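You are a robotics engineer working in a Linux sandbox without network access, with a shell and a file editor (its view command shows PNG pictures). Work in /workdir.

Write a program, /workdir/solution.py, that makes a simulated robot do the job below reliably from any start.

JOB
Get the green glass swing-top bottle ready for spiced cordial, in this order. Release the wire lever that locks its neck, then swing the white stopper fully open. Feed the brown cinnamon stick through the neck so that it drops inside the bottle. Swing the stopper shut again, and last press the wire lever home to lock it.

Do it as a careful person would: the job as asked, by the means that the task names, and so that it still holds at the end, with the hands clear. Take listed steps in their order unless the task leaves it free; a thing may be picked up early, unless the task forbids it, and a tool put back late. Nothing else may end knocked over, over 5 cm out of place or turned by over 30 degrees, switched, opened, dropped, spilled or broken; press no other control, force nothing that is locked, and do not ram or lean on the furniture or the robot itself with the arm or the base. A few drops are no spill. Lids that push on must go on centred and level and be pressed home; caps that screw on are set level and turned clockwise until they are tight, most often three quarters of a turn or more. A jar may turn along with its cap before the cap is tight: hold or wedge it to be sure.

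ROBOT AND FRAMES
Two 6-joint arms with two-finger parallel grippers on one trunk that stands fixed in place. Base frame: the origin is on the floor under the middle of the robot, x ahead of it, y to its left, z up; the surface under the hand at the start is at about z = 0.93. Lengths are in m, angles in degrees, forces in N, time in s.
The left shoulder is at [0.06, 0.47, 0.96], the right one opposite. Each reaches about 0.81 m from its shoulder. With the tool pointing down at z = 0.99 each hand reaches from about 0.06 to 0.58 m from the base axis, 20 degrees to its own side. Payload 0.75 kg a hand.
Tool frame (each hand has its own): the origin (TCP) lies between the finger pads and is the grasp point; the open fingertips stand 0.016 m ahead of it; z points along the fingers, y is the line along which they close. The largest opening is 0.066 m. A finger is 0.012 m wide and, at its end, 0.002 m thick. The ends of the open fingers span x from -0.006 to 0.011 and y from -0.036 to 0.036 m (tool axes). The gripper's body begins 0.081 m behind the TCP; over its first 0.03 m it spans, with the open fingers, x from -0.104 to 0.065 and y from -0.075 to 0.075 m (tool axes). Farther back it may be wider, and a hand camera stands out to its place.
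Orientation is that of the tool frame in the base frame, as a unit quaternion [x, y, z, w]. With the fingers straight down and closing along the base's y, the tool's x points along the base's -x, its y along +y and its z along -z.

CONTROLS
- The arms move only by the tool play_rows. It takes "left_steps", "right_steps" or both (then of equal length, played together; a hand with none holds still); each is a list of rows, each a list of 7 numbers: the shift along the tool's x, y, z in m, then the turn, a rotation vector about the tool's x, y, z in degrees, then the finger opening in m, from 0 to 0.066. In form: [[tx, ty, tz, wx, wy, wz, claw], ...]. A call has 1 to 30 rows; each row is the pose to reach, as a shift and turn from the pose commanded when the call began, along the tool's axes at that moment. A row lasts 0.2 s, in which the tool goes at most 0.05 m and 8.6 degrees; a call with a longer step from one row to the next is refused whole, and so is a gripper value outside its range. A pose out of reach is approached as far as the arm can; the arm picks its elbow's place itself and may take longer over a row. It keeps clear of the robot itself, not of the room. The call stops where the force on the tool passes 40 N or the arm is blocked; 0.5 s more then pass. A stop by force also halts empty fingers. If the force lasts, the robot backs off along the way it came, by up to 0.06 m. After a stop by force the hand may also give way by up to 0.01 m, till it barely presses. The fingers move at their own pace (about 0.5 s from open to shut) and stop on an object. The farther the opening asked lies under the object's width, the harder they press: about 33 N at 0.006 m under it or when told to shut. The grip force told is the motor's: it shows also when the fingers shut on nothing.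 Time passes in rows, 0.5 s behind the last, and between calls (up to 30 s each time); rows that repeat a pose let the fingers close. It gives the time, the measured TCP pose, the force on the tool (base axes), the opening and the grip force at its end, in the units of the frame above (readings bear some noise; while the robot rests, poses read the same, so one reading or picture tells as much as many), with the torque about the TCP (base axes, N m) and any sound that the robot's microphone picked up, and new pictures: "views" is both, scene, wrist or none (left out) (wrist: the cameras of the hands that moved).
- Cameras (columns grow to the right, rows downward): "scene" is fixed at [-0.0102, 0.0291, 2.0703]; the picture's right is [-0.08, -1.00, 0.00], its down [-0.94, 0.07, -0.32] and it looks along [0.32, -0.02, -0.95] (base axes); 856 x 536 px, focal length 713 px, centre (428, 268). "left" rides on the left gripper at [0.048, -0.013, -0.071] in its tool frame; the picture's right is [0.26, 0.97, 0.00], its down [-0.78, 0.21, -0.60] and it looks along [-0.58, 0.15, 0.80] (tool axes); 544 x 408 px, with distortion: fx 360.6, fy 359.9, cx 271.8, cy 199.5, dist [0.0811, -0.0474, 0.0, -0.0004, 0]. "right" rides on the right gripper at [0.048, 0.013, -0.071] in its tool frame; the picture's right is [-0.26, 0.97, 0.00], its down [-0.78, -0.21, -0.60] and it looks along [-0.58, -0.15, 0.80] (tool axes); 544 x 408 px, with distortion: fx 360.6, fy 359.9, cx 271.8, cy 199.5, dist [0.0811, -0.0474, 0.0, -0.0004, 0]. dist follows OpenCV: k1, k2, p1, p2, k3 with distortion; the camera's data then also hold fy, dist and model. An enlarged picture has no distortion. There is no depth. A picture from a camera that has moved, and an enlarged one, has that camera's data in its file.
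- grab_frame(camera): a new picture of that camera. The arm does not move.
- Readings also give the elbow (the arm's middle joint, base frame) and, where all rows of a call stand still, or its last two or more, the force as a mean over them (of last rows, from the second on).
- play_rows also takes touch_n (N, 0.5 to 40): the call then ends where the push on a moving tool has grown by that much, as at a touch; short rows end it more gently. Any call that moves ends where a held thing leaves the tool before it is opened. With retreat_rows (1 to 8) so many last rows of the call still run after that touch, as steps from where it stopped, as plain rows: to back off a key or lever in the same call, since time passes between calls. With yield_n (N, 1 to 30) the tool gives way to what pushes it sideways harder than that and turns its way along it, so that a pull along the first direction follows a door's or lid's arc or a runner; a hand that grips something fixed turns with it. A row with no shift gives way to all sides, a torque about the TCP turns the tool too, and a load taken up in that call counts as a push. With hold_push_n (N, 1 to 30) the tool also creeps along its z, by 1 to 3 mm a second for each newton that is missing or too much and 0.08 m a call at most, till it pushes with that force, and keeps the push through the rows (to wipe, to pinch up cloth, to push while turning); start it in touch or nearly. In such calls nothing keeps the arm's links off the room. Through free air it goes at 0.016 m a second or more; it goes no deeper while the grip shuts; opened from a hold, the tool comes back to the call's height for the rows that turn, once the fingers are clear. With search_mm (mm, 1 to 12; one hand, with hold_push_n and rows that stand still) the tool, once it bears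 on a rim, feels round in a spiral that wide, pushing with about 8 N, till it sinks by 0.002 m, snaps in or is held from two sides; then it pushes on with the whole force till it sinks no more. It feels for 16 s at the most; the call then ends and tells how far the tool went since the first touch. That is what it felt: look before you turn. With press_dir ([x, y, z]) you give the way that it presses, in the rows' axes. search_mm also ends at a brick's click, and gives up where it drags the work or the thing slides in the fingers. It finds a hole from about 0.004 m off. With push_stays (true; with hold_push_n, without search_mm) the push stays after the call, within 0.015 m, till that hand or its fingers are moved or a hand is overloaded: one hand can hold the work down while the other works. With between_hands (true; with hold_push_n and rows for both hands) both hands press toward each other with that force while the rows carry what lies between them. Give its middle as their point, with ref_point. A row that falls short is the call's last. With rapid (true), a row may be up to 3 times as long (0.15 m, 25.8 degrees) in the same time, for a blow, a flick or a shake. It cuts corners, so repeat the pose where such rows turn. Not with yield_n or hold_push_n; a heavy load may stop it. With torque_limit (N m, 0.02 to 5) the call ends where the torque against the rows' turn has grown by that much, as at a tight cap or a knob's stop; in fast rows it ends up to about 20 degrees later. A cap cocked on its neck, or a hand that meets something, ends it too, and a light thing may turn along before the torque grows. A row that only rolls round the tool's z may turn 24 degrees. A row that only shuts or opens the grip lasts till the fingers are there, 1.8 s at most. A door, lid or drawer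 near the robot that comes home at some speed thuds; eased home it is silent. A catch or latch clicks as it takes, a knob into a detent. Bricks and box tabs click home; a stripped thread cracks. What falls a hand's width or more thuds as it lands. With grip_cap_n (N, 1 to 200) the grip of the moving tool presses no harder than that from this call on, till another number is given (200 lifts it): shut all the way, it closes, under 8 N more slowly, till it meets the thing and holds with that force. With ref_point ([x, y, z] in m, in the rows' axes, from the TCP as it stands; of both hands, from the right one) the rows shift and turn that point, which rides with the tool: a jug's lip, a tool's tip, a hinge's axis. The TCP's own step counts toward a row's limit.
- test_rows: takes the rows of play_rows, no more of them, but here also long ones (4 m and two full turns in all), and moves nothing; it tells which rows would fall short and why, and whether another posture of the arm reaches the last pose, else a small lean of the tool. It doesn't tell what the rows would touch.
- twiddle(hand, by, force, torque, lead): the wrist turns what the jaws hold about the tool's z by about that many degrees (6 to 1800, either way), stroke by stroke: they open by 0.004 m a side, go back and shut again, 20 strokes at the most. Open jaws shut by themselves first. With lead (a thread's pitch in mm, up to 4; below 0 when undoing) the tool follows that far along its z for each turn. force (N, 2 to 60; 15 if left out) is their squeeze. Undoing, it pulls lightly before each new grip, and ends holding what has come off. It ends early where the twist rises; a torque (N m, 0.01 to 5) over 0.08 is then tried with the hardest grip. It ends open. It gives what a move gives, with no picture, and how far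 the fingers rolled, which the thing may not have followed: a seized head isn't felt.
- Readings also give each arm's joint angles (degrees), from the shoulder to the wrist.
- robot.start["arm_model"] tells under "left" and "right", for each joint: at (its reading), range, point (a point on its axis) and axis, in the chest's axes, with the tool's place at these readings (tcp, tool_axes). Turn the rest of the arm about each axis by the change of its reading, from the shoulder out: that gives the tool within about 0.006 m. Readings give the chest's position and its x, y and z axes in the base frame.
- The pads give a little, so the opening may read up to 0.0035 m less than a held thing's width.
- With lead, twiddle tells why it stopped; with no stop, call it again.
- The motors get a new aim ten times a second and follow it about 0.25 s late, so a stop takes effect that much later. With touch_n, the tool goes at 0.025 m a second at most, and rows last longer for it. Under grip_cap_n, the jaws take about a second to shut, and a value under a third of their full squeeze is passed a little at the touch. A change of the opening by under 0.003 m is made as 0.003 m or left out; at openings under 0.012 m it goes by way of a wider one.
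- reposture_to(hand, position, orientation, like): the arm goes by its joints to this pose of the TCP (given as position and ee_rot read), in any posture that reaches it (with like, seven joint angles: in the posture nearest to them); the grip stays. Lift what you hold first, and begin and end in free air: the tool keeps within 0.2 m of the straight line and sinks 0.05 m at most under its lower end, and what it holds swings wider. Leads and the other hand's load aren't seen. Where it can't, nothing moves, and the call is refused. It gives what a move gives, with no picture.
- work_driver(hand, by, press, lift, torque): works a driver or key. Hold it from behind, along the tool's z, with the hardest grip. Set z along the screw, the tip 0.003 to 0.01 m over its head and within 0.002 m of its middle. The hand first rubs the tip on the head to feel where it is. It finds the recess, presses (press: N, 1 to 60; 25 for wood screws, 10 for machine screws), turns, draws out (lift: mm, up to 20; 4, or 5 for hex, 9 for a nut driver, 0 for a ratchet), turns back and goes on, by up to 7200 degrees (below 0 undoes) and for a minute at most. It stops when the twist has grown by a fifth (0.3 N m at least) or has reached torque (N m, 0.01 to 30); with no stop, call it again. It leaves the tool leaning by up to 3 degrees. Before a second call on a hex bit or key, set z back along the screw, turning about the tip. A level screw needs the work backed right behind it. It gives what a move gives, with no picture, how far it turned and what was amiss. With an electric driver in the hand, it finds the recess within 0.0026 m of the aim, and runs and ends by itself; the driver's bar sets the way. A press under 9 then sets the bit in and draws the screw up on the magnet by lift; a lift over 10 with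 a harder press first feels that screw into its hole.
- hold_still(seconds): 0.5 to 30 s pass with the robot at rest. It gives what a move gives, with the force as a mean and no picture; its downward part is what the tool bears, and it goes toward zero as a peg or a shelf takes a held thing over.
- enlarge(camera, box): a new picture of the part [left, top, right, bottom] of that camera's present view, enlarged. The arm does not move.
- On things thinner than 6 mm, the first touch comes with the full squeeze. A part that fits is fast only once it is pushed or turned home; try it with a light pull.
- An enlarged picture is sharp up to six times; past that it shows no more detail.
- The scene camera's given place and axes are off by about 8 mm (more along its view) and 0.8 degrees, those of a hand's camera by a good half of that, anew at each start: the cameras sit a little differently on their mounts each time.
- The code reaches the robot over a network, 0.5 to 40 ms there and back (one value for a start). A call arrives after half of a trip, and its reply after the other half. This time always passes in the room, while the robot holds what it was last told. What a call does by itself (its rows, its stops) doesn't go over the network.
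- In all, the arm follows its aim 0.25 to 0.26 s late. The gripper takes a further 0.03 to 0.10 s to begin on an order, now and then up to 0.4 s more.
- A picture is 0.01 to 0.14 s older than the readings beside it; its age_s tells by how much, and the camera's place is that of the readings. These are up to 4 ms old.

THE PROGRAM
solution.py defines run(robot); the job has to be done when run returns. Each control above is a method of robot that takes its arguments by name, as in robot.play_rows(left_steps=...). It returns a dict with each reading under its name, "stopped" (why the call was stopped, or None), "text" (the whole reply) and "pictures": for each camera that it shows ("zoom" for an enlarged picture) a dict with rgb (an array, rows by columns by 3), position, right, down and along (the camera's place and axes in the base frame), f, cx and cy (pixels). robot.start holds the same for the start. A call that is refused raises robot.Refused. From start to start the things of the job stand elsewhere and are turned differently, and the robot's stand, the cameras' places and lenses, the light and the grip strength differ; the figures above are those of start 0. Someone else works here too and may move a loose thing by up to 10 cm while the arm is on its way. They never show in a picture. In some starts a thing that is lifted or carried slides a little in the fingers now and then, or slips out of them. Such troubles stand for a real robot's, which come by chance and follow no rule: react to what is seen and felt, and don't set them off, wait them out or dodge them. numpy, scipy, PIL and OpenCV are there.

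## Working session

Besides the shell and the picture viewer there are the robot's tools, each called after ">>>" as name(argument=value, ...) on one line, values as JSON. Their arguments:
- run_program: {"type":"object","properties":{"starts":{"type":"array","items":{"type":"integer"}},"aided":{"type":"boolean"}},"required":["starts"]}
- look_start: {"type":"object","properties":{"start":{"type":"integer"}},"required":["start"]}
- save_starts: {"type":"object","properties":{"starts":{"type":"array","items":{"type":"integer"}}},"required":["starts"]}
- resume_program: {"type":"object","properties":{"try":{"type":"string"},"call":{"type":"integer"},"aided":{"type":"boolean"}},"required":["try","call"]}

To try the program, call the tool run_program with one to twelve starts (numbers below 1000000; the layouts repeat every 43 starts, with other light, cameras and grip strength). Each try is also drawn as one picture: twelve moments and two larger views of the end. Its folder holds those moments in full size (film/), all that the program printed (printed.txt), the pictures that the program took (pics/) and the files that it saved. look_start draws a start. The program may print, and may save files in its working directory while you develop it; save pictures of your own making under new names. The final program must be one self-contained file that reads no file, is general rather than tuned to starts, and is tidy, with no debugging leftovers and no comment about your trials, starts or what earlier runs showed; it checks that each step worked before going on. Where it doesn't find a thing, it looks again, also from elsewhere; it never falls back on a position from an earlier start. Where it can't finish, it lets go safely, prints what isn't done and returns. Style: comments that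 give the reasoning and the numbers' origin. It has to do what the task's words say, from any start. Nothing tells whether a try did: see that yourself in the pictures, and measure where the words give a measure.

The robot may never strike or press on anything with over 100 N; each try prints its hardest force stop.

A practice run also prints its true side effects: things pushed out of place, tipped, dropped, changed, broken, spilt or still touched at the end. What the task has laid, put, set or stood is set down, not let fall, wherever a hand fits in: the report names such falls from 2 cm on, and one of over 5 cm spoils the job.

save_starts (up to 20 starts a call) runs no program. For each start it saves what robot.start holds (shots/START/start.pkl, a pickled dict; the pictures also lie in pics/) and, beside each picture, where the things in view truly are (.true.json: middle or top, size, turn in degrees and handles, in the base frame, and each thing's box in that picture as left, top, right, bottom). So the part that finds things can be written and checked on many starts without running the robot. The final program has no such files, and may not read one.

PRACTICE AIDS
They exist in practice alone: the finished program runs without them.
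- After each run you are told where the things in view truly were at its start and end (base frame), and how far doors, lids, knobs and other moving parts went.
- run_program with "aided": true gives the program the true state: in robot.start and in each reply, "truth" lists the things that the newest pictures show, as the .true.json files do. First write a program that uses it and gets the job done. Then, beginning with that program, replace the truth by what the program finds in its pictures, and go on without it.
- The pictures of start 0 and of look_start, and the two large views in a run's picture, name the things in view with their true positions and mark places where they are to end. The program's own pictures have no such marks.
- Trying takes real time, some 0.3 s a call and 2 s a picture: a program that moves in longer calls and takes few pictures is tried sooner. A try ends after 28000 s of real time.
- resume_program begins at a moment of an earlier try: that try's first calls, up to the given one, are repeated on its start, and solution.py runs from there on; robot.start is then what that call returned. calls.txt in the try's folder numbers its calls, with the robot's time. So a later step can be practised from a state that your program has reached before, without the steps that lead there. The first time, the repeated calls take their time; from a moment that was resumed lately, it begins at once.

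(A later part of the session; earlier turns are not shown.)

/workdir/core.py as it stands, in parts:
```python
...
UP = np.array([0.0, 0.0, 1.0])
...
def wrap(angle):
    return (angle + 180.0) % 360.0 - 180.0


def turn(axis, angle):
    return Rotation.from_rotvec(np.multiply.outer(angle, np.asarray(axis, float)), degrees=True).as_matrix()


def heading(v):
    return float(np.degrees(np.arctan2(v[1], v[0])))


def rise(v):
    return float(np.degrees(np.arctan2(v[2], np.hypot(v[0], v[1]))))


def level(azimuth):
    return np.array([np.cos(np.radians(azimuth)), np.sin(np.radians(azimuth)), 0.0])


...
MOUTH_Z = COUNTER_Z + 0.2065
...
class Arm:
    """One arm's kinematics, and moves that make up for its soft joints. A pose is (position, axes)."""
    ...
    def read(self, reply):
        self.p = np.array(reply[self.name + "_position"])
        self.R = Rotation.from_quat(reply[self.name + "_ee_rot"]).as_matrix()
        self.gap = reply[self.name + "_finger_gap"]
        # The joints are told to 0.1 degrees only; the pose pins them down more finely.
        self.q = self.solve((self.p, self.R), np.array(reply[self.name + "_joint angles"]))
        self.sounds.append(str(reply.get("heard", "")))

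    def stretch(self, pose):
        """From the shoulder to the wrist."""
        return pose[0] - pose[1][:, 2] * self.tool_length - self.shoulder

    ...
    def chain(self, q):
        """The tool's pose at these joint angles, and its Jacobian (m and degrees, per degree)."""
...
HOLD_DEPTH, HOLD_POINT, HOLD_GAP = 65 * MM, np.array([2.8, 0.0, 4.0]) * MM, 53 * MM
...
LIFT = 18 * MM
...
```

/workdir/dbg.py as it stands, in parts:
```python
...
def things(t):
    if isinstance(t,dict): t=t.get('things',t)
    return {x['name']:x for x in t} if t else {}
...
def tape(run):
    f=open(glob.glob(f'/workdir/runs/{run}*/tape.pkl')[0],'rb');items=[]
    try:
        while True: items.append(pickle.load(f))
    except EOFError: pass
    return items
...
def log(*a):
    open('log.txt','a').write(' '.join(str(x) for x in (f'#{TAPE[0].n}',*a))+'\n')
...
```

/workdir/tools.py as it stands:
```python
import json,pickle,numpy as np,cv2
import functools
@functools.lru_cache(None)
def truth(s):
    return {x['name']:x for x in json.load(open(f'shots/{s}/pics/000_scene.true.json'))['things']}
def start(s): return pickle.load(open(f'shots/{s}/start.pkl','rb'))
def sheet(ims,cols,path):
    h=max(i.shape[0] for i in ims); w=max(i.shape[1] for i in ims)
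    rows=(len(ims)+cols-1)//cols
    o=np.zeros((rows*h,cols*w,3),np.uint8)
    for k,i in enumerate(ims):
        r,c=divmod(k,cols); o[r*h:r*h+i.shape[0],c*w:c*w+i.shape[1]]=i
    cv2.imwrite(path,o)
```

```bash
cd /workdir; cat t14.py
```

```text
from dbg import *
import re
for run in sorted(glob.glob('runs/%s_start*'%sys.argv[1])):
    it=tape(run[5:]);L=open(run+'/log.txt').read().split('\n')
    M={int(l.split()[0][1:]):l for l in open(run+'/moves.txt')}
    hold=False;o=''
    for n,(name,r) in enumerate(it[1:],1):
        g=r.get('left_finger_gap')
        if g is None or name!='play_rows': continue
        if g<0.06:
            if not hold: z0=r['left_position'][2];o='#%d g%.1f F%.0f:'%(n,g*1e3,r['left_finger_force']);hold=True;cnt=0
            elif n in M and M[n].split()[1]=='l':
                o+=' %.0f/%.0f'%((r['left_position'][2]-z0)*1e3,g*1e3)+('!' if r['stopped'] else '')+('(%s)'%r['heard'] if r.get('heard') else '');cnt+=1
        elif hold:
            hold=False
            if cnt or r['stopped']: print(run[-7:],o,'STOP' if r['stopped'] else '')
```

```bash
cd /workdir && cat > t17.py <<'E'
from dbg import *
import re
class R: pass
rows=[]
for d in sorted(glob.glob('runs/02[2345]_start*')):
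    try: T=tape(d[5:]+'/..'+'/'+d[5:]) 
    except Exception as e: print(d,e);continue
    r=R();r.start=T[0];arms={n:Arm(r,n) for n in('left','right')}
    for line in open(d+'/log.txt'):
        m=re.match(r'#(\d+) carry (\w+)',line)
        if not m: continue
        n,h=int(m[1]),m[2];a=arms[h]
        out=[];k=n
        rep=T[n][1];a.read(rep);s0=np.linalg.norm(a.stretch((a.p,a.R)));q0=a.q.copy();z0=a.p[2]
        F=[];stop=''
        for k in range(n+1,min(n+30,len(T))):
            nm,rep=T[k]
            if nm!='play_rows' or rep[h+'_finger_gap']>0.062: break
            a.read(rep);F.append((np.linalg.norm(rep[h+'_wrist_force']),np.linalg.norm(a.stretch((a.p,a.R))),a.q[5],a.p[2]-z0))
            if rep['stopped']: stop+=' FORCE' if 'force' in rep['stopped'] else ' left'
        F=np.array(F);k=F[:,0].argmax()
        rows.append((F[k,1],f"{d[5:]:13s} #{n:3d} {h[0]} s0={s0:.3f} j6={q0[5]:4.0f} maxF={F[k,0]:3.0f} at s={F[k,1]:.3f} j6={F[k,2]:4.0f} smax={F[:,1].max():.3f} dz={(F[:5,3]*1000).round().astype(int)}{stop}"))
for _,s in sorted(rows)[-45:]: print(s)
print(len(rows))
E
python t17.py
```

```text
025_start22   #241 l s0=0.482 j6= -89 maxF= 18 at s=0.408 j6= -67 smax=0.487 dz=[ 5 16 22 26 28]
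025_start7    #226 l s0=0.452 j6= -61 maxF= 21 at s=0.411 j6= -38 smax=0.456 dz=[ 9 20 21 20 23]
025_start36   #314 l s0=0.408 j6= -33 maxF= 14 at s=0.414 j6= -28 smax=0.415 dz=[ 5 14 24 30 32] left
025_start11   # 49 l s0=0.469 j6= -65 maxF= 22 at s=0.416 j6= -43 smax=0.476 dz=[ 2 16 21 26 22]
025_start36   #291 l s0=0.407 j6= -37 maxF= 16 at s=0.417 j6= -33 smax=0.417 dz=[ 3 13 15 30 31]
025_start2    # 25 l s0=0.504 j6= -65 maxF= 23 at s=0.421 j6= -33 smax=0.511 dz=[ 5  9 11 14 21]
025_start36   #264 l s0=0.414 j6= -45 maxF= 15 at s=0.424 j6= -43 smax=0.424 dz=[ 6 15 16 32 35]
025_start36   #233 l s0=0.424 j6= -60 maxF= 20 at s=0.429 j6= -49 smax=0.429 dz=[ 2 11 17 17 21]
025_start37   #301 l s0=0.467 j6= -52 maxF= 25 at s=0.430 j6= -33 smax=0.486 dz=[ 0  3 15 20 15]
025_start24   # 25 l s0=0.493 j6= -61 maxF= 22 at s=0.431 j6= -40 smax=0.497 dz=[ 6 16 22 20 24]
025_start24   #268 l s0=0.408 j6= -30 maxF= 16 at s=0.431 j6= -27 smax=0.431 dz=[ 3 16 20 31 15]
025_start36   #248 l s0=0.427 j6= -52 maxF= 17 at s=0.431 j6= -53 smax=0.435 dz=[ 3 22 21 21 21] left
025_start24   #244 l s0=0.484 j6= -73 maxF= 23 at s=0.441 j6= -53 smax=0.492 dz=[ 5 14 19 20 17]
025_start37   # 23 l s0=0.495 j6= -70 maxF= 23 at s=0.442 j6= -48 smax=0.499 dz=[ 3  6 15 15 16]
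025_start37   # 75 l s0=0.439 j6= -33 maxF= 25 at s=0.443 j6= -30 smax=0.443 dz=[ 1  8 14 17 19]
025_start27   # 20 l s0=0.481 j6= -50 maxF= 22 at s=0.447 j6= -38 smax=0.487 dz=[ 0  5 15 17 23]
025_start39   #223 l s0=0.464 j6= -28 maxF= 22 at s=0.448 j6= -27 smax=0.469 dz=[ 1  9 18 23 22]
025_start36   # 65 l s0=0.467 j6= -28 maxF= 25 at s=0.454 j6= -24 smax=0.474 dz=[ 2  7 15 19 21]
025_start37   # 49 l s0=0.517 j6= -67 maxF= 24 at s=0.462 j6= -44 smax=0.522 dz=[ 3 13 20 22 28]
025_start24   # 55 l s0=0.438 j6= -59 maxF= 21 at s=0.473 j6= -76 smax=0.473 dz=[ 4 17 21 18 21]
025_start37   #278 l s0=0.476 j6= -57 maxF= 27 at s=0.482 j6= -56 smax=0.516 dz=[ 2 16 21 27 29]
025_start24   #221 l s0=0.480 j6= -71 maxF= 24 at s=0.483 j6= -71 smax=0.484 dz=[ 4  8 16 18 16]
025_start27   #261 l s0=0.405 j6= -42 maxF= 19 at s=0.483 j6= -48 smax=0.483 dz=[ 4 10 16 19 27]
025_start32   #222 l s0=0.372 j6= -57 maxF= 20 at s=0.486 j6= -62 smax=0.486 dz=[ 5 12 15 21 16]
025_start40   # 23 l s0=0.487 j6= -49 maxF= 26 at s=0.490 j6= -48 smax=0.491 dz=[ 2  4 15 19 22]
025_start2    #237 l s0=0.426 j6= -56 maxF= 22 at s=0.494 j6= -76 smax=0.494 dz=[ 3 10 15 18 21]
025_start36   #331 l s0=0.418 j6= -31 maxF= 24 at s=0.501 j6= -17 smax=0.522 dz=[ 1 10 16 19 20]
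025_start2    # 56 l s0=0.506 j6= -80 maxF= 27 at s=0.510 j6= -79 smax=0.510 dz=[ 5  9 18 21 20]
025_start2    #259 l s0=0.428 j6= -53 maxF= 23 at s=0.512 j6= -65 smax=0.513 dz=[ 4  9 15 16 23]
025_start32   # 23 l s0=0.518 j6= -74 maxF= 25 at s=0.522 j6= -74 smax=0.524 dz=[ 8  8 15 18 20]
025_start39   #201 l s0=0.544 j6= -15 maxF= 29 at s=0.529 j6= -15 smax=0.550 dz=[ 7 10 20 20 22]
025_start39   #401 l s0=0.381 j6= -34 maxF= 26 at s=0.537 j6= -17 smax=0.559 dz=[ 0 10 17 26 20]
025_start36   # 43 l s0=0.539 j6= -32 maxF= 31 at s=0.543 j6= -31 smax=0.543 dz=[ 3  8 16 20 21]
025_start36   # 24 l s0=0.544 j6= -36 maxF= 18 at s=0.546 j6= -37 smax=0.548 dz=[ 3  5 28 27 27] left
025_start36   #360 l s0=0.543 j6= -12 maxF= 36 at s=0.547 j6=  -9 smax=0.547 dz=[1 3 5 6 7] FORCE
025_start39   #152 l s0=0.550 j6= -14 maxF= 27 at s=0.555 j6= -11 smax=0.555 dz=[ 9  9  9 11  0] FORCE
025_start39   #111 l s0=0.552 j6= -13 maxF= 36 at s=0.555 j6= -12 smax=0.556 dz=[ 1  8 11 11  4] FORCE
025_start36   #404 l s0=0.553 j6= -10 maxF= 19 at s=0.555 j6= -11 smax=0.556 dz=[0 1 5 4 1] FORCE
025_start39   #132 l s0=0.553 j6= -14 maxF= 35 at s=0.557 j6= -12 smax=0.558 dz=[ 9  8 11 11  0] FORCE
025_start39   # 74 l s0=0.554 j6= -14 maxF= 31 at s=0.559 j6= -12 smax=0.559 dz=[ 0  5 12 13  0] FORCE
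025_start39   # 29 l s0=0.555 j6= -12 maxF= 31 at s=0.560 j6=  -9 smax=0.560 dz=[ 5  8 12 12  1] FORCE
025_start36   #423 l s0=0.560 j6= -10 maxF= 25 at s=0.562 j6= -10 smax=0.563 dz=[ 1  4  8 26 20] FORCE
025_start36   #477 l s0=0.575 j6=  -7 maxF= 18 at s=0.566 j6=  -6 smax=0.580 dz=[ 9 18  5  4  4] FORCE
025_start36   #448 l s0=0.569 j6=  -8 maxF= 29 at s=0.573 j6=  -5 smax=0.576 dz=[11 14 21 21 20] FORCE
025_start36   #541 l s0=0.582 j6=  -3 maxF= 25 at s=0.591 j6=  -2 smax=0.591 dz=[ 2 12 19 20 26]
59
```

```bash
cd /workdir && cat > t18.py <<'E'
from dbg import *
class R: pass
def dump(run,a,b,h='left'):
    T=tape(run);r=R();r.start=T[0];arm=Arm(r,h);print(run,'tool',arm.tool_length,arm.shoulder)
    q0=None
    for k in range(a,b):
        nm,rep=T[k]
        if nm!='play_rows': continue
        arm.read(rep);F=np.array(rep[h+'_wrist_force']);M=np.array(rep[h+'_ft_torque']);w=arm.stretch((arm.p,arm.R))
        _,J=arm.chain(arm.q);tau=np.degrees(J[:3]).T@F+J[3:].T@M
        Rr=turn(UP,heading(w))
        print(k,'z%.4f'%arm.p[2],'s%.3f'%np.linalg.norm(w),'F(rad,lat,up)',(F@Rr).round(0),'tau',tau.round(2),'dq',(arm.q-q0).round(1) if q0 is not None else '','g%.0f'%(rep[h+'_finger_gap']*1e3),'STOP' if rep['stopped'] else '')
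        q0=arm.q.copy()
if __name__=='__main__':
    dump('025_start39',24,39);dump('025_start39',198,216);dump('025_start36',355,371)
E
python t18.py | sed 's/  */ /g'
```

```text
025_start39 tool 0.19970425633921776 [0.0599 0.4701 0.9603]
24 z1.0744 s0.555 F(rad,lat,up) [-0. -3. -5.] tau [1.8 3.36 0. 2.14 0. 0.71 0.05] dq g66 
25 z1.0770 s0.556 F(rad,lat,up) [ 4. -0. -3.] tau [0.49 3.28 0. 1.76 0.04 1.09 0.03] dq [ 0.1 -0. 0. -0.5 2.3 0.5 -2.3] g66 
26 z1.0770 s0.555 F(rad,lat,up) [22. 2. -1.] tau [-1.57 3.05 0. -1. -0.01 0.09 -0.06] dq [-0.1 -0.1 -0. 0.3 -1.5 -0.4 1.5] g66 
27 z1.0757 s0.555 F(rad,lat,up) [20. 1. -0.] tau [-0.91 2.47 0. -1.13 0.04 -0.11 0.02] dq [ 0.2 0. 0. 0.1 2.5 0. -2.2] g66 
29 z1.0756 s0.555 F(rad,lat,up) [17. 1. 0.] tau [-0.98 1.47 0. -1.52 0.01 -0.45 -0.01] dq [ 0. -0.1 -0. 0.2 -0.6 -0.1 0.5] g54 
30 z1.0806 s0.559 F(rad,lat,up) [ -8. -4. -10.] tau [ 2.46 5.87 0. 4.93 -0.04 1.7 -0.06] dq [-0.1 0. 0. -2.1 4.2 3.7 -3.9] g54 
31 z1.0835 s0.559 F(rad,lat,up) [15. 1. -8.] tau [-0.46 8.38 0. 3.72 0.17 1.93 0.06] dq [ 0. -0.1 -0. -0. 1.1 -0.6 -1.6] g54 
32 z1.0880 s0.560 F(rad,lat,up) [ 1. -2. -12.] tau [ 1.43 9.17 0. 5.99 0.04 2.35 -0.04] dq [-0.1 -0. 0. -0.6 -0.3 0.4 0.4] g54 
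33 z1.0872 s0.560 F(rad,lat,up) [ 29. 5. -11.] tau [-3.47 12.1 0. 4.2 0.18 1.83 -0.05] dq [ 0. -0.1 -0. 0.3 1.2 -0.2 -1.1] g54 
34 z1.0763 s0.556 F(rad,lat,up) [-23. -4. -2.] tau [ 2.85 -1.08 0. 2.51 -0.13 0.59 -0.07] dq [-0.1 -0.2 -0. 2. -3.5 -0.8 3.1] g54 STOP
35 z1.0761 s0.557 F(rad,lat,up) [-4. -1. 9.] tau [ 0.53 -6.56 0. -3.6 0.03 -1.12 0.14] dq [ 0. 0.6 0. -0.4 -1.3 -1.1 1.8] g54 
36 z1.0759 s0.556 F(rad,lat,up) [ 7. 1. 12.] tau [-0.42 -7.85 0. -6. 0.05 -1.91 0.18] dq [-0. 0. -0. 0.4 -2.3 -1.1 2.5] g54 
37 z1.0768 s0.559 F(rad,lat,up) [-18. -2. 9.] tau [ 1. -9.05 0. -3.73 -0.15 -2.14 -0.02] dq [ 0.1 1. 0. -1.7 1.9 0.2 -1.8] g54 
38 z1.0542 s0.559 F(rad,lat,up) [-4. 1. 2.] tau [-0.6 -2.69 0. -1.3 -0.05 -0.91 -0.05] dq [ 0. 1.6 -0. -0.1 0.6 0.8 -0.1] g66 
025_start39 tool 0.19970425633921776 [0.0599 0.4701 0.9603]
198 z1.0827 s0.547 F(rad,lat,up) [-18. -1. 0.] tau [ 0.51 -2.41 0. 1.13 -0.03 -0.01 -0.06] dq g66 
199 z1.0757 s0.545 F(rad,lat,up) [9. 0. 2.] tau [ 0.05 -0.78 0. -1.94 -0.05 -0.42 0.04] dq [-0. 0. -0. 0.8 -0.5 -0. 0.2] g66 
201 z1.0750 s0.544 F(rad,lat,up) [10. 0. 4.] tau [ 0.22 -1.18 0. -2.15 -0. -0.11 0.13] dq [-0.1 -0. 0. 0.2 -1.4 -0. 1.7] g54 
202 z1.0820 s0.550 F(rad,lat,up) [ -5. -3. -10.] tau [ 1.61 6.58 0. 5.07 0.12 1.58 -0.04] dq [-0. 0.1 -0. -2.3 6.4 3. -6.7] g54 
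203 z1.0846 s0.550 F(rad,lat,up) [ 15. 1. -11.] tau [-0.18 10.04 0. 4.55 0.18 2.02 -0.03] dq [-0. -0.2 -0. 0. 0.6 -0.2 -0.6] g54 
204 z1.0952 s0.550 F(rad,lat,up) [ 16. -0. -10.] tau [0.71 9.18 0. 3.83 0.19 1.94 0.06] dq [-0. -0.7 -0. -0. -2. -0.5 2.1] g54 
205 z1.0946 s0.529 F(rad,lat,up) [29. 2. -5.] tau [-0.96 8.02 0. 0.8 0.12 1.46 0.05] dq [ 0.2 -5.1 0. 8.6 -9.5 -1.7 9.3] g54 
206 z1.0967 s0.506 F(rad,lat,up) [27. 1. -6.] tau [-0.35 8.01 0. 0.75 0.13 1.59 0.09] dq [ 0.4 -4.9 0. 8.2 -7. -3.1 7.4] g54 
207 z1.0964 s0.487 F(rad,lat,up) [23. 1. -7.] tau [-0.49 8.17 0. 1.12 0.05 1.49 -0.01] dq [ 0.1 -3.9 -0. 6.2 -7.3 -1.6 6.7] g54 
208 z1.0967 s0.466 F(rad,lat,up) [21. 1. -6.] tau [-0.48 7.49 0. 0.92 0.04 1.58 0. ] dq [ 0.5 -4.3 0. 6.7 -2.3 -1.8 2.3] g51 
209 z1.0976 s0.463 F(rad,lat,up) [ 3. -1. 4.] tau [ 0.49 -1.53 0. -1.58 -0.05 -0.24 0.02] dq [ 0. 0. -0. 0.9 -0.4 -2.4 0.6] g51 
210 z1.0935 s0.462 F(rad,lat,up) [ 2. -0. 4.] tau [ 0.18 -2.17 0. -1.81 0.02 -0.38 0.05] dq [-0. 0.4 -0. 0.2 -0.3 -0.7 0.2] g51 
211 z1.0878 s0.461 F(rad,lat,up) [2. 1. 3.] tau [-0.55 -1.34 0. -1.34 0.01 -0.17 -0.04] dq [-0. 0.6 -0. 0.2 -0.2 -0.8 0.2] g51 
212 z1.0840 s0.460 F(rad,lat,up) [ 2. -0. 3.] tau [ 0.1 -1.35 0. -1.32 -0. -0.14 0.03] dq [ 0.1 0.3 -0. 0.3 0.3 -0.8 -0.2] g51 
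213 z1.0793 s0.460 F(rad,lat,up) [ 2. -1. 3.] tau [ 0.65 -1.45 0. -1.26 -0.04 -0.15 0.06] dq [-0.1 0.4 0. 0.2 -0.4 -0.5 0.4] g51 
214 z1.0778 s0.458 F(rad,lat,up) [ 1. -0. 5.] tau [ 0.08 -2.29 0. -1.82 -0.01 -0.37 -0. ] dq [ 0. 0.2 -0. 0.3 -1.2 -0.8 0.6] g51 
215 z1.0777 s0.458 F(rad,lat,up) [ 4. 1. -5.] tau [-0.57 3.13 0. 1.16 0.08 0.44 -0.04] dq [-0.1 0. 0. 0. -0.8 -0.1 0.6] g51 
025_start36 tool 0.1998057306485477 [0.0599 0.4701 0.9599]
355 z1.0713 s0.541 F(rad,lat,up) [-25. -0. -2.] tau [-0.14 -1.38 0. 2.84 0. 0.26 -0.05] dq g66 
356 z1.0682 s0.541 F(rad,lat,up) [-25. -0. -1.] tau [ 0.04 -1.99 0. 2.5 -0.04 0.34 -0.06] dq [-0.1 0.4 -0. -0.3 -3.1 0.3 2.5] g66 
357 z1.0685 s0.542 F(rad,lat,up) [-24. 0. -1.] tau [-0.14 -2.11 0. 2.29 -0.05 0.13 -0.08] dq [ 0.1 0. -0. -0.1 1.2 0.2 -1.1] g66 
358 z1.0707 s0.542 F(rad,lat,up) [-9. -1. -3.] tau [0.76 1.68 0. 2.72 0.04 1.15 0.06] dq [ 0. 0. 0. -0.3 0.5 -0.1 -0.5] g66 
360 z1.0718 s0.543 F(rad,lat,up) [-6. 0. -0.] tau [-0.29 -0.5 0. 0.65 0.03 0.16 -0. ] dq [ 0. -0.1 0. -0.1 1.5 0.2 -1.3] g53 
361 z1.0727 s0.546 F(rad,lat,up) [-9. 1. -6.] tau [-0.83 3.19 0. 3.35 0.03 0.9 -0.04] dq [ 0.1 0.1 -0. -1.3 2.5 2.5 -2.5] g52 
362 z1.0749 s0.546 F(rad,lat,up) [ -1. -3. -13.] tau [1.98 9.06 0. 6.22 0.06 2.49 0.08] dq [ 0. -0.1 0. -0.2 -0.6 0.3 0.4] g51 
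363 z1.0772 s0.546 F(rad,lat,up) [29. 2. -9.] tau [-1.55 10.16 0. 2.48 0.03 1.59 -0.07] dq [-0.1 -0. -0. -0.1 0.4 -0.3 -0.1] g51 
364 z1.0776 s0.546 F(rad,lat,up) [ 34. 0. -10.] tau [-0.16 11.66 0. 2.59 0.09 1.75 0.06] dq [-0. -0. 0. 0.1 -1.3 -0.2 1. ] g51 
365 z1.0785 s0.547 F(rad,lat,up) [ 16. 1. -19.] tau [-0.48 15.37 0. 7.88 0.1 3.24 -0.02] dq [-0.1 -0.1 0. -0.2 2.4 0.6 -2.3] g51 
366 z1.0804 s0.547 F(rad,lat,up) [ 31. -0. -18.] tau [ 0.25 16.88 0. 6.6 0.06 3.27 0.03] dq [ 0. -0. 0. -0.3 -3.6 0.3 3.6] g51 
367 z1.0805 s0.547 F(rad,lat,up) [-6. 1. -2.] tau [-0.57 0.41 0. 1.06 -0.03 0.09 -0.06] dq [-0. -0.1 -0. 0. -0.9 0.2 1. ] g51 STOP
368 z1.0766 s0.546 F(rad,lat,up) [ 7. 0. 10.] tau [-0.11 -6.01 0. -4.96 0.06 -1.64 0.09] dq [ 0. 0.5 -0. 0.5 -0.5 -1.9 0.6] g51 
369 z1.0765 s0.545 F(rad,lat,up) [ 7. -1. 11.] tau [ 0.83 -6.67 0. -5.48 0.05 -1.8 0.14] dq [-0.1 0. -0. 0.4 -1.3 -1. 1.3] g51 
370 z1.0756 s0.547 F(rad,lat,up) [-17. -2. 16.] tau [ 1.06 -13.92 0. -6.78 -0.02 -3.29 0.1 ] dq [ 0.1 0.9 0. -0.7 0.6 -1.1 -0.5] g50 
```

```bash
cd /workdir && cat t3.py; cat > t19.py <<'E'
from dbg import *
class R: pass
r=R();r.start=start(0);L,Rr=Arm(r,'left'),Arm(r,'right')
rows=[]
for s in range(43):
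    T=things(truth(s)) if not isinstance(truth(s),dict) or 'things' in truth(s) else truth(s)
    b=np.array(T['apple bottle']['centre']);st=np.array(T['cinnamon stick']['centre']);p=np.r_[b[:2],MOUTH_Z-HOLD_DEPTH+LIFT]
    f=lambda a:np.linalg.norm(p-level(heading(p-a.shoulder))*(a.tool_length+0.004)-a.shoulder)
    rows.append((f(L),f(Rr),s,b[:2],st[:2]))
for x in sorted(rows,key=lambda x:-x[0])[:16]: print('L%.3f R%.3f'%x[:2],*x[2:])
E
python t19.py
```

```text
from dbg import *
import time
class Rb: start=start(0)
L,R=Hand(Rb,'left'),Hand(Rb,'right')
for s in range(43):
    T=truth(s);t=T['cinnamon stick'];k=Stick(np.array(t['centre']),turn(UP,t['yaw']+90));t0=time.time()
    try: b=work_stand(L,R,k,stand_places(counter_edge(View(start(s)['pictures']['scene']))+0.02))
    except Trouble as e: print(s,e);continue
    c=best_pick(R,stick_choices(R,k),b,0.02);P=pick_pose(R,*c[1:4]);q=R.posture(P,1,FULL_REACH);held=as_picked(c[2] if c.how=='lift' else 0);side=feed_side(R,b,held)
    qa=R.posture(pick_pose(R,*c[1:4],0.07),1,FULL_REACH);ql=R.posture((P[0]+UP*0.02-P[1][:,2]*0.04,P[1]),1,0.6);qs=R.posture(feed_pose(R,b,held,side,-0.036,0.16,0.032),1,FULL_REACH)
    if qs is None: print(s,'no standoff');continue
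    w1=[R.pose_at(R.tucked(1)*(1-u)+qa*u) for u in np.linspace(0,1,20)];w2=[R.pose_at(ql*(1-u)+qs*u) for u in np.linspace(0,1,20)]
    mill=np.array(T['coffee mill crank']['centre'])+[0,0.056,0] if 'coffee mill crank' in T else None
    def mc(p):
        loc=((np.array([[*mill[:2],z] for z in (0.96,1.0,1.04,1.06)])-p[0])@p[1])[:,None];B=HAND_BOXES
        return np.linalg.norm(loc-np.clip(loc,B[:,0],B[:,1]),axis=-1).min()-0.07
    corners=np.array([[x,y,z] for x in(-.104,.065) for y in(-.075,.075) for z in (-.081,-.2)])
    low=min((p[0]+corners@p[1].T)[:,2].min() for p in w1+w2)
    st=[]
    for f in (lambda k:lever_pose(R,b,*LEVER_LIFT[0],k),lambda k:stopper_pose(R,b,0,stopper_side(R,b),k),lambda k:stopper_pose(R,b,130,stopper_side(R,b),k),lambda k:press_pose(R,b,74,back=k)):
        p,A=f(0.11);qq=R.posture((p+A[:,0]*0.035,A),-1,FULL_REACH);st.append(None if qq is None else int(qq[5]))
    print(s,b.origin[:2],round(b.facing),c.how,c[2],c[3],'J7',q[6].round(),'side',side,stopper_side(R,b),'J6',qs[5].round(),'clr %.3f %.3f %.3f'%(clearance(R,P,b),min(clearance(R,p,b) for p in w1),min(clearance(R,p,b) for p in w2)),'z %.3f %.3f'%(min(p[0][2] for p in w2),low),st,'' if mill is None else 'mill %.2f'%min(mc(p) for p in w1+w2+[P]),'%.0fs'%(time.time()-t0))
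L0.557 R0.483 39 [ 0.587 -0.058] [ 0.355 -0.185]
L0.519 R0.454 36 [ 0.54  -0.048] [ 0.355 -0.072]
L0.475 R0.631 17 [0.625 0.127] [ 0.476 -0.239]
L0.459 R0.454 10 [ 0.497 -0.004] [ 0.565 -0.178]
L0.455 R0.650 26 [0.619 0.158] [ 0.503 -0.039]
L0.454 R0.520 14 [0.541 0.049] [ 0.342 -0.082]
L0.449 R0.464 27 [0.497 0.011] [ 0.443 -0.097]
L0.445 R0.506 2 [0.524 0.045] [ 0.508 -0.29 ]
L0.440 R0.464 40 [0.489 0.017] [ 0.453 -0.095]
L0.438 R0.347 29 [ 0.388 -0.059] [ 0.378 -0.236]
L0.435 R0.609 18 [0.581 0.136] [ 0.481 -0.104]
L0.428 R0.400 19 [ 0.428 -0.019] [ 0.373 -0.118]
L0.428 R0.433 1 [0.456 0.004] [ 0.587 -0.15 ]
L0.428 R0.460 5 [0.477 0.023] [ 0.339 -0.175]
L0.425 R0.486 24 [0.494 0.043] [ 0.459 -0.124]
L0.424 R0.539 13 [0.53  0.085] [ 0.511 -0.207]
```

```bash
cd /workdir && cat > t20.py <<'E'
from dbg import *
import re
class R: pass
for d in sorted(glob.glob('runs/%s_start*'%sys.argv[1])):
    T=tape(d[5:]+'/../'+d[5:]);L=open(d+'/log.txt').read().split('\n')
    r=R();r.start=T[0];arms={n:Arm(r,n) for n in('left','right')}
    for i,line in enumerate(L):
        m=re.match(r'#(\d+) carry (\w+) (\S+) \[.*\] (\S+)',line)
        if not m: continue
        n,h,grip,spin=int(m[1]),m[2],float(m[3]),float(m[4]);a=arms[h]
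        nx=next(l for l in L[i+1:] if re.match(r'#\d+ v\d+ d',l));k=int(nx.split()[0][1:]);dv=np.array(re.search(r'd \[(.*?)\]',nx)[1].split(),float)
        reps=[x[1] for x in T[n:k] if x[0]=='play_rows'];held=[x for x in reps if x[h+'_finger_gap']<0.062]
        a.read(held[0]);p0,R0=a.p,a.R;a.read(held[-1]);p1,R1=a.p,a.R
        az=heading(R1[:,2]);tb=lambda k:things(T[k][1].get('truth')).get('apple bottle')
        b0=next(tb(j) for j in range(n,0,-1) if tb(j));b1=tb(k)
        tm=(np.array(b1['centre'])-b0['centre'])*1000-((p1+R1@HOLD_POINT)-(p0+R0@HOLD_POINT))*1000 if b1 else np.zeros(3)
        print(d[-7:],f"#{n:3d} F{held[0][h+'_finger_force']:.0f} gap {held[0][h+'_finger_gap']*1e3:.1f}>{held[-1][h+'_finger_gap']*1e3:.1f} way(along) {(p1-p0)@level(az)*1e3:4.0f} spin {wrap(az-heading(R0[:,2])):4.0f} seen {(dv@turn(UP,az))[:2].round()} true {(tm@turn(UP,az))[:2].round()} pitch {rise(R0[:,2]):.1f}>{rise(R1[:,2]):.1f} max {max(rise(Rotation.from_quat(x[h+'_ee_rot']).as_matrix()[:,2]) for x in held):.1f}",'STOP' if any(x['stopped'] for x in held) else '')
E
python t20.py 025 | sed 's/  */ /g'
```

```text
start11 # 22 F34 gap 51.2>51.2 way(along) 36 spin -74 seen [22. 8.] true [16. 3.] pitch -0.3>3.7 max 4.0 
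start11 # 49 F33 gap 57.6>57.6 way(along) -19 spin -66 seen [19. 2.] true [17. -2.] pitch -0.6>3.5 max 3.6 
start11 #210 F33 gap 56.0>53.6 way(along) -10 spin 68 seen [-4. 6.] true [-2. 8.] pitch -1.4>-2.1 max -1.2 
start11 #230 F33 gap 52.0>49.6 way(along) 28 spin 71 seen [-3. 8.] true [-0. 10.] pitch -0.9>-1.7 max -0.9 
_start2 # 25 F33 gap 52.2>49.9 way(along) 24 spin -90 seen [ 3. -0.] true [-4. 12.] pitch 0.9>-0.1 max 1.2 
_start2 # 56 F33 gap 51.8>51.8 way(along) 0 spin -98 seen [-2. -0.] true [-9. 11.] pitch 0.9>-0.0 max 1.0 
_start2 #237 F33 gap 52.5>52.2 way(along) -5 spin 87 seen [ 4. -7.] true [ -7. -16.] pitch 0.9>2.3 max 2.3 
_start2 #259 F33 gap 55.4>52.2 way(along) 113 spin 89 seen [ 7. -9.] true [ -4. -16.] pitch 0.7>1.9 max 1.9 
start22 # 25 F24 gap 52.2>52.2 way(along) 13 spin 61 seen [9. 5.] true [15. 13.] pitch -1.0>-0.9 max -0.8 
start22 # 53 F24 gap 53.8>43.4 way(along) -2 spin 0 seen [0. 1.] true [1. 1.] pitch -1.2>1.4 max 1.4 STOP
start22 # 64 F24 gap 54.1>50.1 way(along) -13 spin 53 seen [3. 9.] true [12. 19.] pitch -1.1>-1.7 max -1.1 
start22 #241 F24 gap 55.4>50.6 way(along) -9 spin -118 seen [14. 2.] true [18. -9.] pitch -4.6>4.5 max 4.7 
start22 #266 F24 gap 51.8>51.7 way(along) 8 spin 10 seen [2. 3.] true [2. 5.] pitch -3.4>-2.6 max -2.4 
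start24 # 25 F33 gap 53.9>53.2 way(along) -86 spin 87 seen [ 20. -11.] true [20. -7.] pitch 1.1>3.1 max 3.1 
start24 # 55 F32 gap 55.3>55.3 way(along) -24 spin 88 seen [18. -8.] true [20. -6.] pitch 1.6>3.1 max 3.1 
start24 #221 F33 gap 54.6>54.7 way(along) 23 spin -85 seen [-7. -7.] true [ -4. -17.] pitch -3.3>-0.9 max -0.7 
start24 #244 F33 gap 56.8>56.8 way(along) -20 spin -84 seen [-4. -9.] true [ 0. -17.] pitch -3.8>-1.2 max -1.0 
start24 #268 F33 gap 55.9>55.4 way(along) 19 spin 8 seen [5. 1.] true [5. 1.] pitch -1.2>0.1 max 0.3 
start27 # 20 F33 gap 51.8>51.9 way(along) -71 spin -60 seen [-5. -1.] true [-5. 5.] pitch 1.0>-0.2 max 1.0 
start27 # 45 F33 gap 54.7>54.8 way(along) 5 spin -65 seen [-4. 0.] true [-5. 4.] pitch -0.3>-0.3 max 0.2 
start27 #239 F33 gap 56.0>56.0 way(along) 8 spin 63 seen [ 7. -4.] true [ 2. -8.] pitch 0.5>2.9 max 2.9 
start27 #261 F33 gap 52.4>52.4 way(along) 86 spin 58 seen [ 6. -4.] true [ 2. -8.] pitch -0.3>2.2 max 2.2 
start32 # 23 F30 gap 54.0>54.3 way(along) -63 spin -100 seen [ 5. -5.] true [ 3. -12.] pitch -4.2>5.2 max 5.2 
start32 #200 F30 gap 54.3>51.7 way(along) 14 spin 20 seen [2. 2.] true [5. 0.] pitch 1.6>2.4 max 2.4 
start32 #222 F30 gap 52.1>52.1 way(along) 70 spin 77 seen [6. 0.] true [10. -1.] pitch 1.4>-1.8 max 1.4 
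start36 # 24 F20 gap 54.7>34.6 way(along) -2 spin -0 seen [ 4. -0.] true [ 5. -0.] pitch -2.5>0.1 max 0.1 STOP
start36 # 43 F20 gap 50.0>46.4 way(along) -75 spin -25 seen [23. -0.] true [21. -5.] pitch -2.4>-2.3 max -1.3 
start36 # 65 F20 gap 54.4>51.5 way(along) -112 spin -15 seen [7. 1.] true [ 8. -3.] pitch -0.9>-0.7 max -0.7 
start36 #233 F19 gap 55.4>48.2 way(along) 17 spin 9 seen [2. 0.] true [3. 1.] pitch 0.8>2.3 max 2.3 
start36 #248 F20 gap 57.2>42.1 way(along) 2 spin -0 seen [3. 0.] true [ 4. -1.] pitch -0.1>2.7 max 2.7 STOP
start36 #264 F20 gap 55.8>46.4 way(along) -2 spin 1 seen [11. 3.] true [10. 3.] pitch -0.6>1.0 max 1.3 
start36 #291 F20 gap 55.1>47.2 way(along) -4 spin 1 seen [14. 1.] true [14. -0.] pitch -1.1>0.7 max 0.7 
start36 #314 F20 gap 54.7>34.6 way(along) -3 spin -0 seen [16. 0.] true [15. -0.] pitch -1.3>1.5 max 1.6 STOP
start36 #331 F20 gap 54.0>51.5 way(along) 101 spin 12 seen [19. 2.] true [25. 3.] pitch -1.3>-0.0 max -0.0 
start36 #360 F20 gap 52.9>50.4 way(along) 4 spin -1 seen [21. 0.] true [ 6. -1.] pitch -2.0>-0.6 max -0.6 STOP
start36 #404 F20 gap 52.2>51.8 way(along) 3 spin -0 seen [ 5. -1.] true [ 4. -1.] pitch -2.1>-0.5 max -0.5 STOP
start36 #423 F20 gap 51.8>41.0 way(along) -0 spin 1 seen [11. 0.] true [10. -0.] pitch -0.9>1.1 max 1.1 STOP
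start36 #448 F21 gap 52.9>46.4 way(along) -17 spin 3 seen [21. -0.] true [21. 1.] pitch -1.6>-0.9 max -0.9 STOP
start36 #477 F20 gap 53.6>52.2 way(along) -10 spin 3 seen [22. -0.] true [16. 3.] pitch -1.4>-1.7 max -1.4 STOP
start36 #541 F20 gap 53.3>52.9 way(along) 10 spin -1 seen [ 5. -1.] true [ 3. -2.] pitch -1.9>-0.1 max 0.0 
start37 # 23 F21 gap 53.3>53.2 way(along) 36 spin -90 seen [5. 8.] true [ 3. 14.] pitch 2.2>0.4 max 2.2 
start37 # 49 F21 gap 55.4>51.5 way(along) -5 spin -90 seen [11. 4.] true [9. 9.] pitch 1.3>0.6 max 2.3 
start37 # 75 F21 gap 53.8>52.4 way(along) -18 spin -9 seen [ 7. -1.] true [7. 1.] pitch 1.4>1.4 max 1.6 
start37 #278 F21 gap 56.7>50.3 way(along) 0 spin 87 seen [-2. -1.] true [-7. -5.] pitch -1.8>1.5 max 1.5 
start37 #301 F21 gap 54.5>53.6 way(along) 20 spin 83 seen [-3. -3.] true [-9. -5.] pitch -0.8>1.3 max 1.3 
start39 # 29 F33 gap 54.5>54.2 way(along) 5 spin 0 seen [16. 4.] true [-6. 0.] pitch -0.2>0.2 max 0.2 STOP
start39 # 74 F33 gap 52.6>52.1 way(along) 3 spin 0 seen [15. 5.] true [-5. 0.] pitch -0.1>0.9 max 0.9 STOP
start39 #111 F33 gap 53.8>53.3 way(along) 4 spin 0 seen [-3. -1.] true [-2. 0.] pitch -0.5>0.9 max 0.9 STOP
start39 #132 F33 gap 52.3>51.8 way(along) 4 spin 0 seen [-6. -2.] true [-7. -1.] pitch 0.1>0.4 max 0.4 STOP
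start39 #152 F33 gap 52.3>51.8 way(along) 2 spin -1 seen [19. 0.] true [-7. 1.] pitch 0.2>0.6 max 0.6 STOP
start39 #201 F33 gap 53.5>50.9 way(along) -87 spin -7 seen [2. 2.] true [5. 6.] pitch -0.1>0.7 max 0.7 
start39 #223 F33 gap 53.3>53.3 way(along) -93 spin -2 seen [6. 2.] true [7. 3.] pitch 0.4>2.1 max 2.1 
start39 #401 F33 gap 54.0>54.0 way(along) 188 spin 17 seen [11. -3.] true [ 6. -2.] pitch -1.1>3.3 max 3.3 
start40 # 23 F28 gap 52.6>51.0 way(along) -81 spin -60 seen [ 9. -5.] true [ 13. -11.] pitch -2.3>0.4 max 0.4 
start40 #194 F27 gap 53.6>52.0 way(along) 55 spin 62 seen [16. 5.] true [18. 12.] pitch -1.0>0.6 max 0.6 
start41 # 20 F33 gap 53.8>53.6 way(along) -13 spin -0 seen [ 4. -0.] true [ 5. -1.] pitch 1.8>3.3 max 3.3 
start41 #212 F34 gap 53.5>53.5 way(along) 10 spin 2 seen [4. 0.] true [4. 0.] pitch 1.5>3.4 max 3.5 
_start7 # 22 F33 gap 52.8>52.8 way(along) -44 spin 57 seen [ 9. -2.] true [7. 3.] pitch -2.0>2.6 max 2.6 
_start7 #226 F33 gap 54.2>54.2 way(along) -8 spin -59 seen [ 1. -4.] true [ 4. -7.] pitch -1.4>-1.4 max -0.5 
```

```bash
cd /workdir && python t14.py 025 2>&1 | grep -E "start(36|37|22|39|2|40) " | cut -c1-210; python t14.py 024 2>&1 | grep -E "F(1|2[0-5])" | cut -c1-200
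```

```text
_start2 #25 g52.2 F33: 5/50 9/50 11/50 14/50 21/50 24/50 23/50 22/50 29/50 23/50 13/50 8/50 3/50 0/50 0/50 
_start2 #56 g51.8 F33: 5/52 9/52 18/52 21/52 20/52 19/52 26/52 21/52 12/52 7/52 1/52 -3/52 -3/52 -3/52 
_start2 #237 g52.5 F33: 3/52 10/52 15/52 18/52 21/52 20/52 22/52 18/52 9/52 5/52 4/52 4/52 
_start2 #259 g55.4 F33: 4/52 9/52 15/52 16/52 23/52 25/52 23/52 30/52 24/52 22/52 22/52 14/52 9/52 6/52 6/52 
start22 #25 g52.2 F24: 8/52 13/52 18/52 17/52 18/52 17/52 5/52 0/52 -5/52 -7/52 -7/52 -7/52 
start22 #53 g53.8 F24: 16/43! 16/43 16/43 
start22 #64 g54.1 F24: 9/53 15/53 20/53 19/53 21/50 21/50 13/50 8/50 3/50 -0/50 -0/50 -0/50 
start22 #241 g55.4 F24: 5/55 16/50 22/50 26/50 28/51 28/51 26/51 27/51 24/51 17/51 17/51 17/51 
start22 #266 g51.8 F24: 7/52 14/52 17/52 7/52 2/52 0/52 -0/52 
start36 #24 g54.7 F20: 3/54 5/54 28/35! 27/35 27/35 
start36 #43 g50.0 F20: 3/49 8/49 16/49 20/49 21/49 19/46 17/46 16/46 
start36 #65 g54.4 F20: 2/53 7/52 15/52 19/52 21/52 28/52 26/52 25/52 24/52 25/52 22/52 16/52 12/52 7/52 7/52 
start36 #233 g55.4 F19: 2/55 11/54 17/54 17/54 21/49 19/49 15/49 10/49 9/48 
start36 #248 g57.2 F20: 3/56 22/42! 21/42 21/42 
start36 #264 g55.8 F20: 6/51 15/46 16/46 32/46 35/46 30/46 25/46 20/46 14/46 14/46 
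start36 #291 g55.1 F20: 3/53 13/47 15/47 30/47 31/47 26/47 21/47 17/47 12/47 12/47 
start36 #314 g54.7 F20: 5/51 14/51 24/51 30/36! 32/35 31/35 
start36 #331 g54.0 F20: 1/54 10/52 16/52 19/52 20/52 33/52 22/52 21/52 21/52 20/52 16/52 10/52 5/52 5/52 5/52 
start36 #360 g52.9 F20: 1/52 3/51 5/51 6/51 7/51 9/51 9/51! 5/51 5/51 
start36 #404 g52.2 F20: 0/52 1/52 5/52 4/52! 1/52 1/52 
start36 #423 g51.8 F20: 1/52 4/52 8/52 26/52! 20/41 20/41 
start36 #448 g52.9 F21: 11/48 14/48 21/48 21/48 20/48 21/48 10/48 11/46! 11/46 11/46 
start36 #477 g53.6 F20: 9/53 18/53 5/52! 4/52 4/52 
start36 #541 g53.3 F20: 2/53 12/53 19/53 20/53 26/53 30/53 23/53 18/53 12/53 6/53 6/53 
start37 #23 g53.3 F21: 3/53 6/53 15/53 15/53 16/53 24/53 17/53 8/53 2/53 -2/53 -6/53 -10/53 -10/53 
start37 #49 g55.4 F21: 3/55 13/52 20/52 22/52 28/52 25/52 33/52 25/52 17/52 12/52 7/52 1/52 -4/52 -5/52 -5/52 
start37 #75 g53.8 F21: 1/53 8/52 14/52 17/52 19/52 22/52 18/52 17/52 
start37 #278 g56.7 F21: 2/56 16/50 21/50 27/50 29/50 36/50 30/50 37/50 33/50 20/50 18/50 19/50 
start37 #301 g54.5 F21: 0/54 3/54 15/54 20/54 15/54 26/54 22/54 12/54 12/54 
start39 #29 g54.5 F33: 5/54 8/54 12/54 12/54 1/54! 1/54 0/54 
start39 #74 g52.6 F33: 0/52 5/52 12/52 13/52 0/52! 1/52 1/52 
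start39 #111 g53.8 F33: 1/54 8/54 11/54 11/54 4/54! 0/54 0/54 
start39 #132 g52.3 F33: 9/52 8/52 11/52 11/52 0/52! 0/52 0/52 
start39 #152 g52.3 F33: 9/52 9/52 9/52 11/52 0/52! 0/52 0/52 
start39 #201 g53.5 F33: 7/54 10/54 20/54 20/54 22/54 21/54 22/51 23/51 18/51 13/51 9/51 4/51 3/51 
start39 #223 g53.3 F33: 1/53 9/53 18/53 23/53 22/53 21/53 20/53 18/53 13/53 8/53 4/53 2/53 2/53 
start39 #401 g54.0 F33: 0/54 10/54 17/54 26/54 20/54 19/54 16/54 18/54 17/54 19/54 17/54 18/54 9/54 5/54 4/54 4/54 
start40 #23 g52.6 F28: 2/51 4/51 15/51 19/51 22/51 21/51 20/51 29/51 16/51 10/51 6/51 2/51 2/51 
start40 #194 g53.6 F27: 3/52 13/52 18/52 21/52 20/52 27/52 20/52 18/52 12/52 7/52 5/52 4/52 
start22 #25 g52.3 F24: 5/52 16/52 16/52 16/52 8/52 4/52 -2/52 -6/52 -6/52 -6/52 
start22 #53 g54.2 F24: 6/54 16/54 17/55 16/55 8/55 2/55 -3/55 -6/55 -6/54 -6/54 
start22 #231 g53.9 F24: 10/54 17/54 18/50 19/50 12/50 12/50 
start22 #249 g52.8 F24: 1/52 11/52 15/52 21/52 21/52 16/52 10/52 6/52 6/52 
start37 #29 g56.3 F21: 4/56 8/56 18/56 26/55 22/55 18/55 10/55 5/55 1/55 -5/55 -9/55 -9/55 -9/55 
start37 #57 g55.4 F21: 2/54 7/52 16/51 26/51 22/51 20/51 8/51 4/51 -1/51 -5/51 -5/51 -5/51 
start37 #83 g53.5 F21: 1/53 4/52 14/52 21/52 18/52 18/52 
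start37 #291 g54.5 F20: 2/54 5/53 13/53 18/53 23/40! 23/40 
start37 #326 g53.6 F20: 2/54 11/54 17/54 26/54 20/54 13/54 10/54 10/54 
start37 #348 g55.0 F21: 4/54 11/54 20/54 24/52 20/48 20/48 20/48 
_start4 #25 g57.0 F20: 3/57 11/57 19/57 23/57 23/57 19/57 -6/57 -7/57 -7/57 
_start4 #52 g56.2 F20: 1/56 1/56 1/56 1/56(click) 1/56 1/56 1/56 1/56 1/56 1/56 
start42 #25 g57.0 F20: 3/57 11/57 19/57 23/57 19/57 9/57 5/57 -0/57 -6/57 -7/57 -7/57 
start42 #208 g56.8 F20: 7/56 12/56 17/56 22/56 19/56 10/56 9/56 9/56 
```

```bash
cd /workdir; for s in 32 37 27; do echo == $s; cut -c1-175 runs/025_start$s/log.txt | grep -B7 -A7 -m1 TROUBLE; done; grep -n "" runs/025_start32/calls.txt | grep -n repost | cut -c1-330
```

```text
== 32
== 37
#218 v47 d [-10   6   6] [ 473   34 1139] tilt [-1.2 -0.9] psi -29 L57 S130 =0.56 |  L57 S130 [ 485   26 1033] y-31 t0
#221 v48 d [ 1 -4  1] [ 473   30 1137] tilt [0.3 0.9] psi -31 L58 S130 =0.55 |  L57 S130 [ 485   26 1033] y-31 t0
#224 v49 d [1 0 0] [ 475   30 1138] tilt [ 0.2 -0.4] psi -31 L59 S130 =0.58 |  L57 S130 [ 485   26 1033] y-31 t0
#229 heard  thud
#233 v50 d [-1  1  1] [ 474   30 1139] tilt [ 0.7 -0.8] psi -28 L54 S0 =0.58 |  L52 S-0 [ 485   26 1033] y-31 t0
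#233 lock_lever
#237 v51 d [ -7 -11  -8] [ 467   20 1131] tilt [-0.4 -0.1] psi -30 L-8 S0 =0.27 |  L52 S-0 [ 485   26 1033] y-31 t0
#237 TROUBLE lock_lever the bottle was not seen where it should be
#237 clear_right
#241 lock_lever
#247 v52 d [-5 -5 -5] [ 469   26 1134] tilt [ 0.8 -0.1] psi -30 L53 S0 =0.67 |  L52 S-0 [ 485   27 1033] y-31 t0
#250 v53 d [ 1  1 -1] [ 471   26 1132] tilt [-0.1  1. ] psi -30 L53 S0 =0.63 |  L52 S-0 [ 485   27 1033] y-31 t0
#254 v54 d [ 2 -1  0] [ 472   26 1134] tilt [ 0.3 -0.4] psi -28 L53 S0 =0.62 |  L51 S-0 [ 485   27 1033] y-31 t0
#257 heard  click
#261 v55 d [-1 -1  0] [ 472   25 1133] tilt [-1.4  1.2] psi -31 L1 S-0 =0.64 |  L-0 S-0 [ 485   26 1033] y-31 t0
== 27
#98 feed_stick
#98 pick_stick
#98 reach_stick
#102 find_stick
#104 v22 d [ 0 -1  5] [450 -97 939] tilt [ 4.4 -5.6] psi 36 =0.71 |  [443 -97 934] y37 t0
#108 v23 d [-13   4  12] [438 -94 946] tilt [5.  0.1] psi -142 =0.69 |  [443 -97 934] y37 t0
#110 v24 d [ 6 13  1] [445 -81 947] tilt [ 6.2 -3.5] psi -152 =0.09 |  [472 -44 934] y37 t0
#110 TROUBLE reach_stick the stick was not seen where it should be
#110 TROUBLE pick_stick the stick was not seen where it should be
#110 TROUBLE feed_stick the stick was not seen where it should be
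#110 clear_right
#112 feed_stick
#112 pick_stick
#112 reach_stick
#112 find_stick
6:6:6 8.5 s reposture_to
49:49:49 63.0 s reposture_to
87:87:87 132.9 s reposture_to
150:150:150 218.8 s reposture_to
189:189:189 294.1 s reposture_to
241:241:241 363.5 s reposture_to
```

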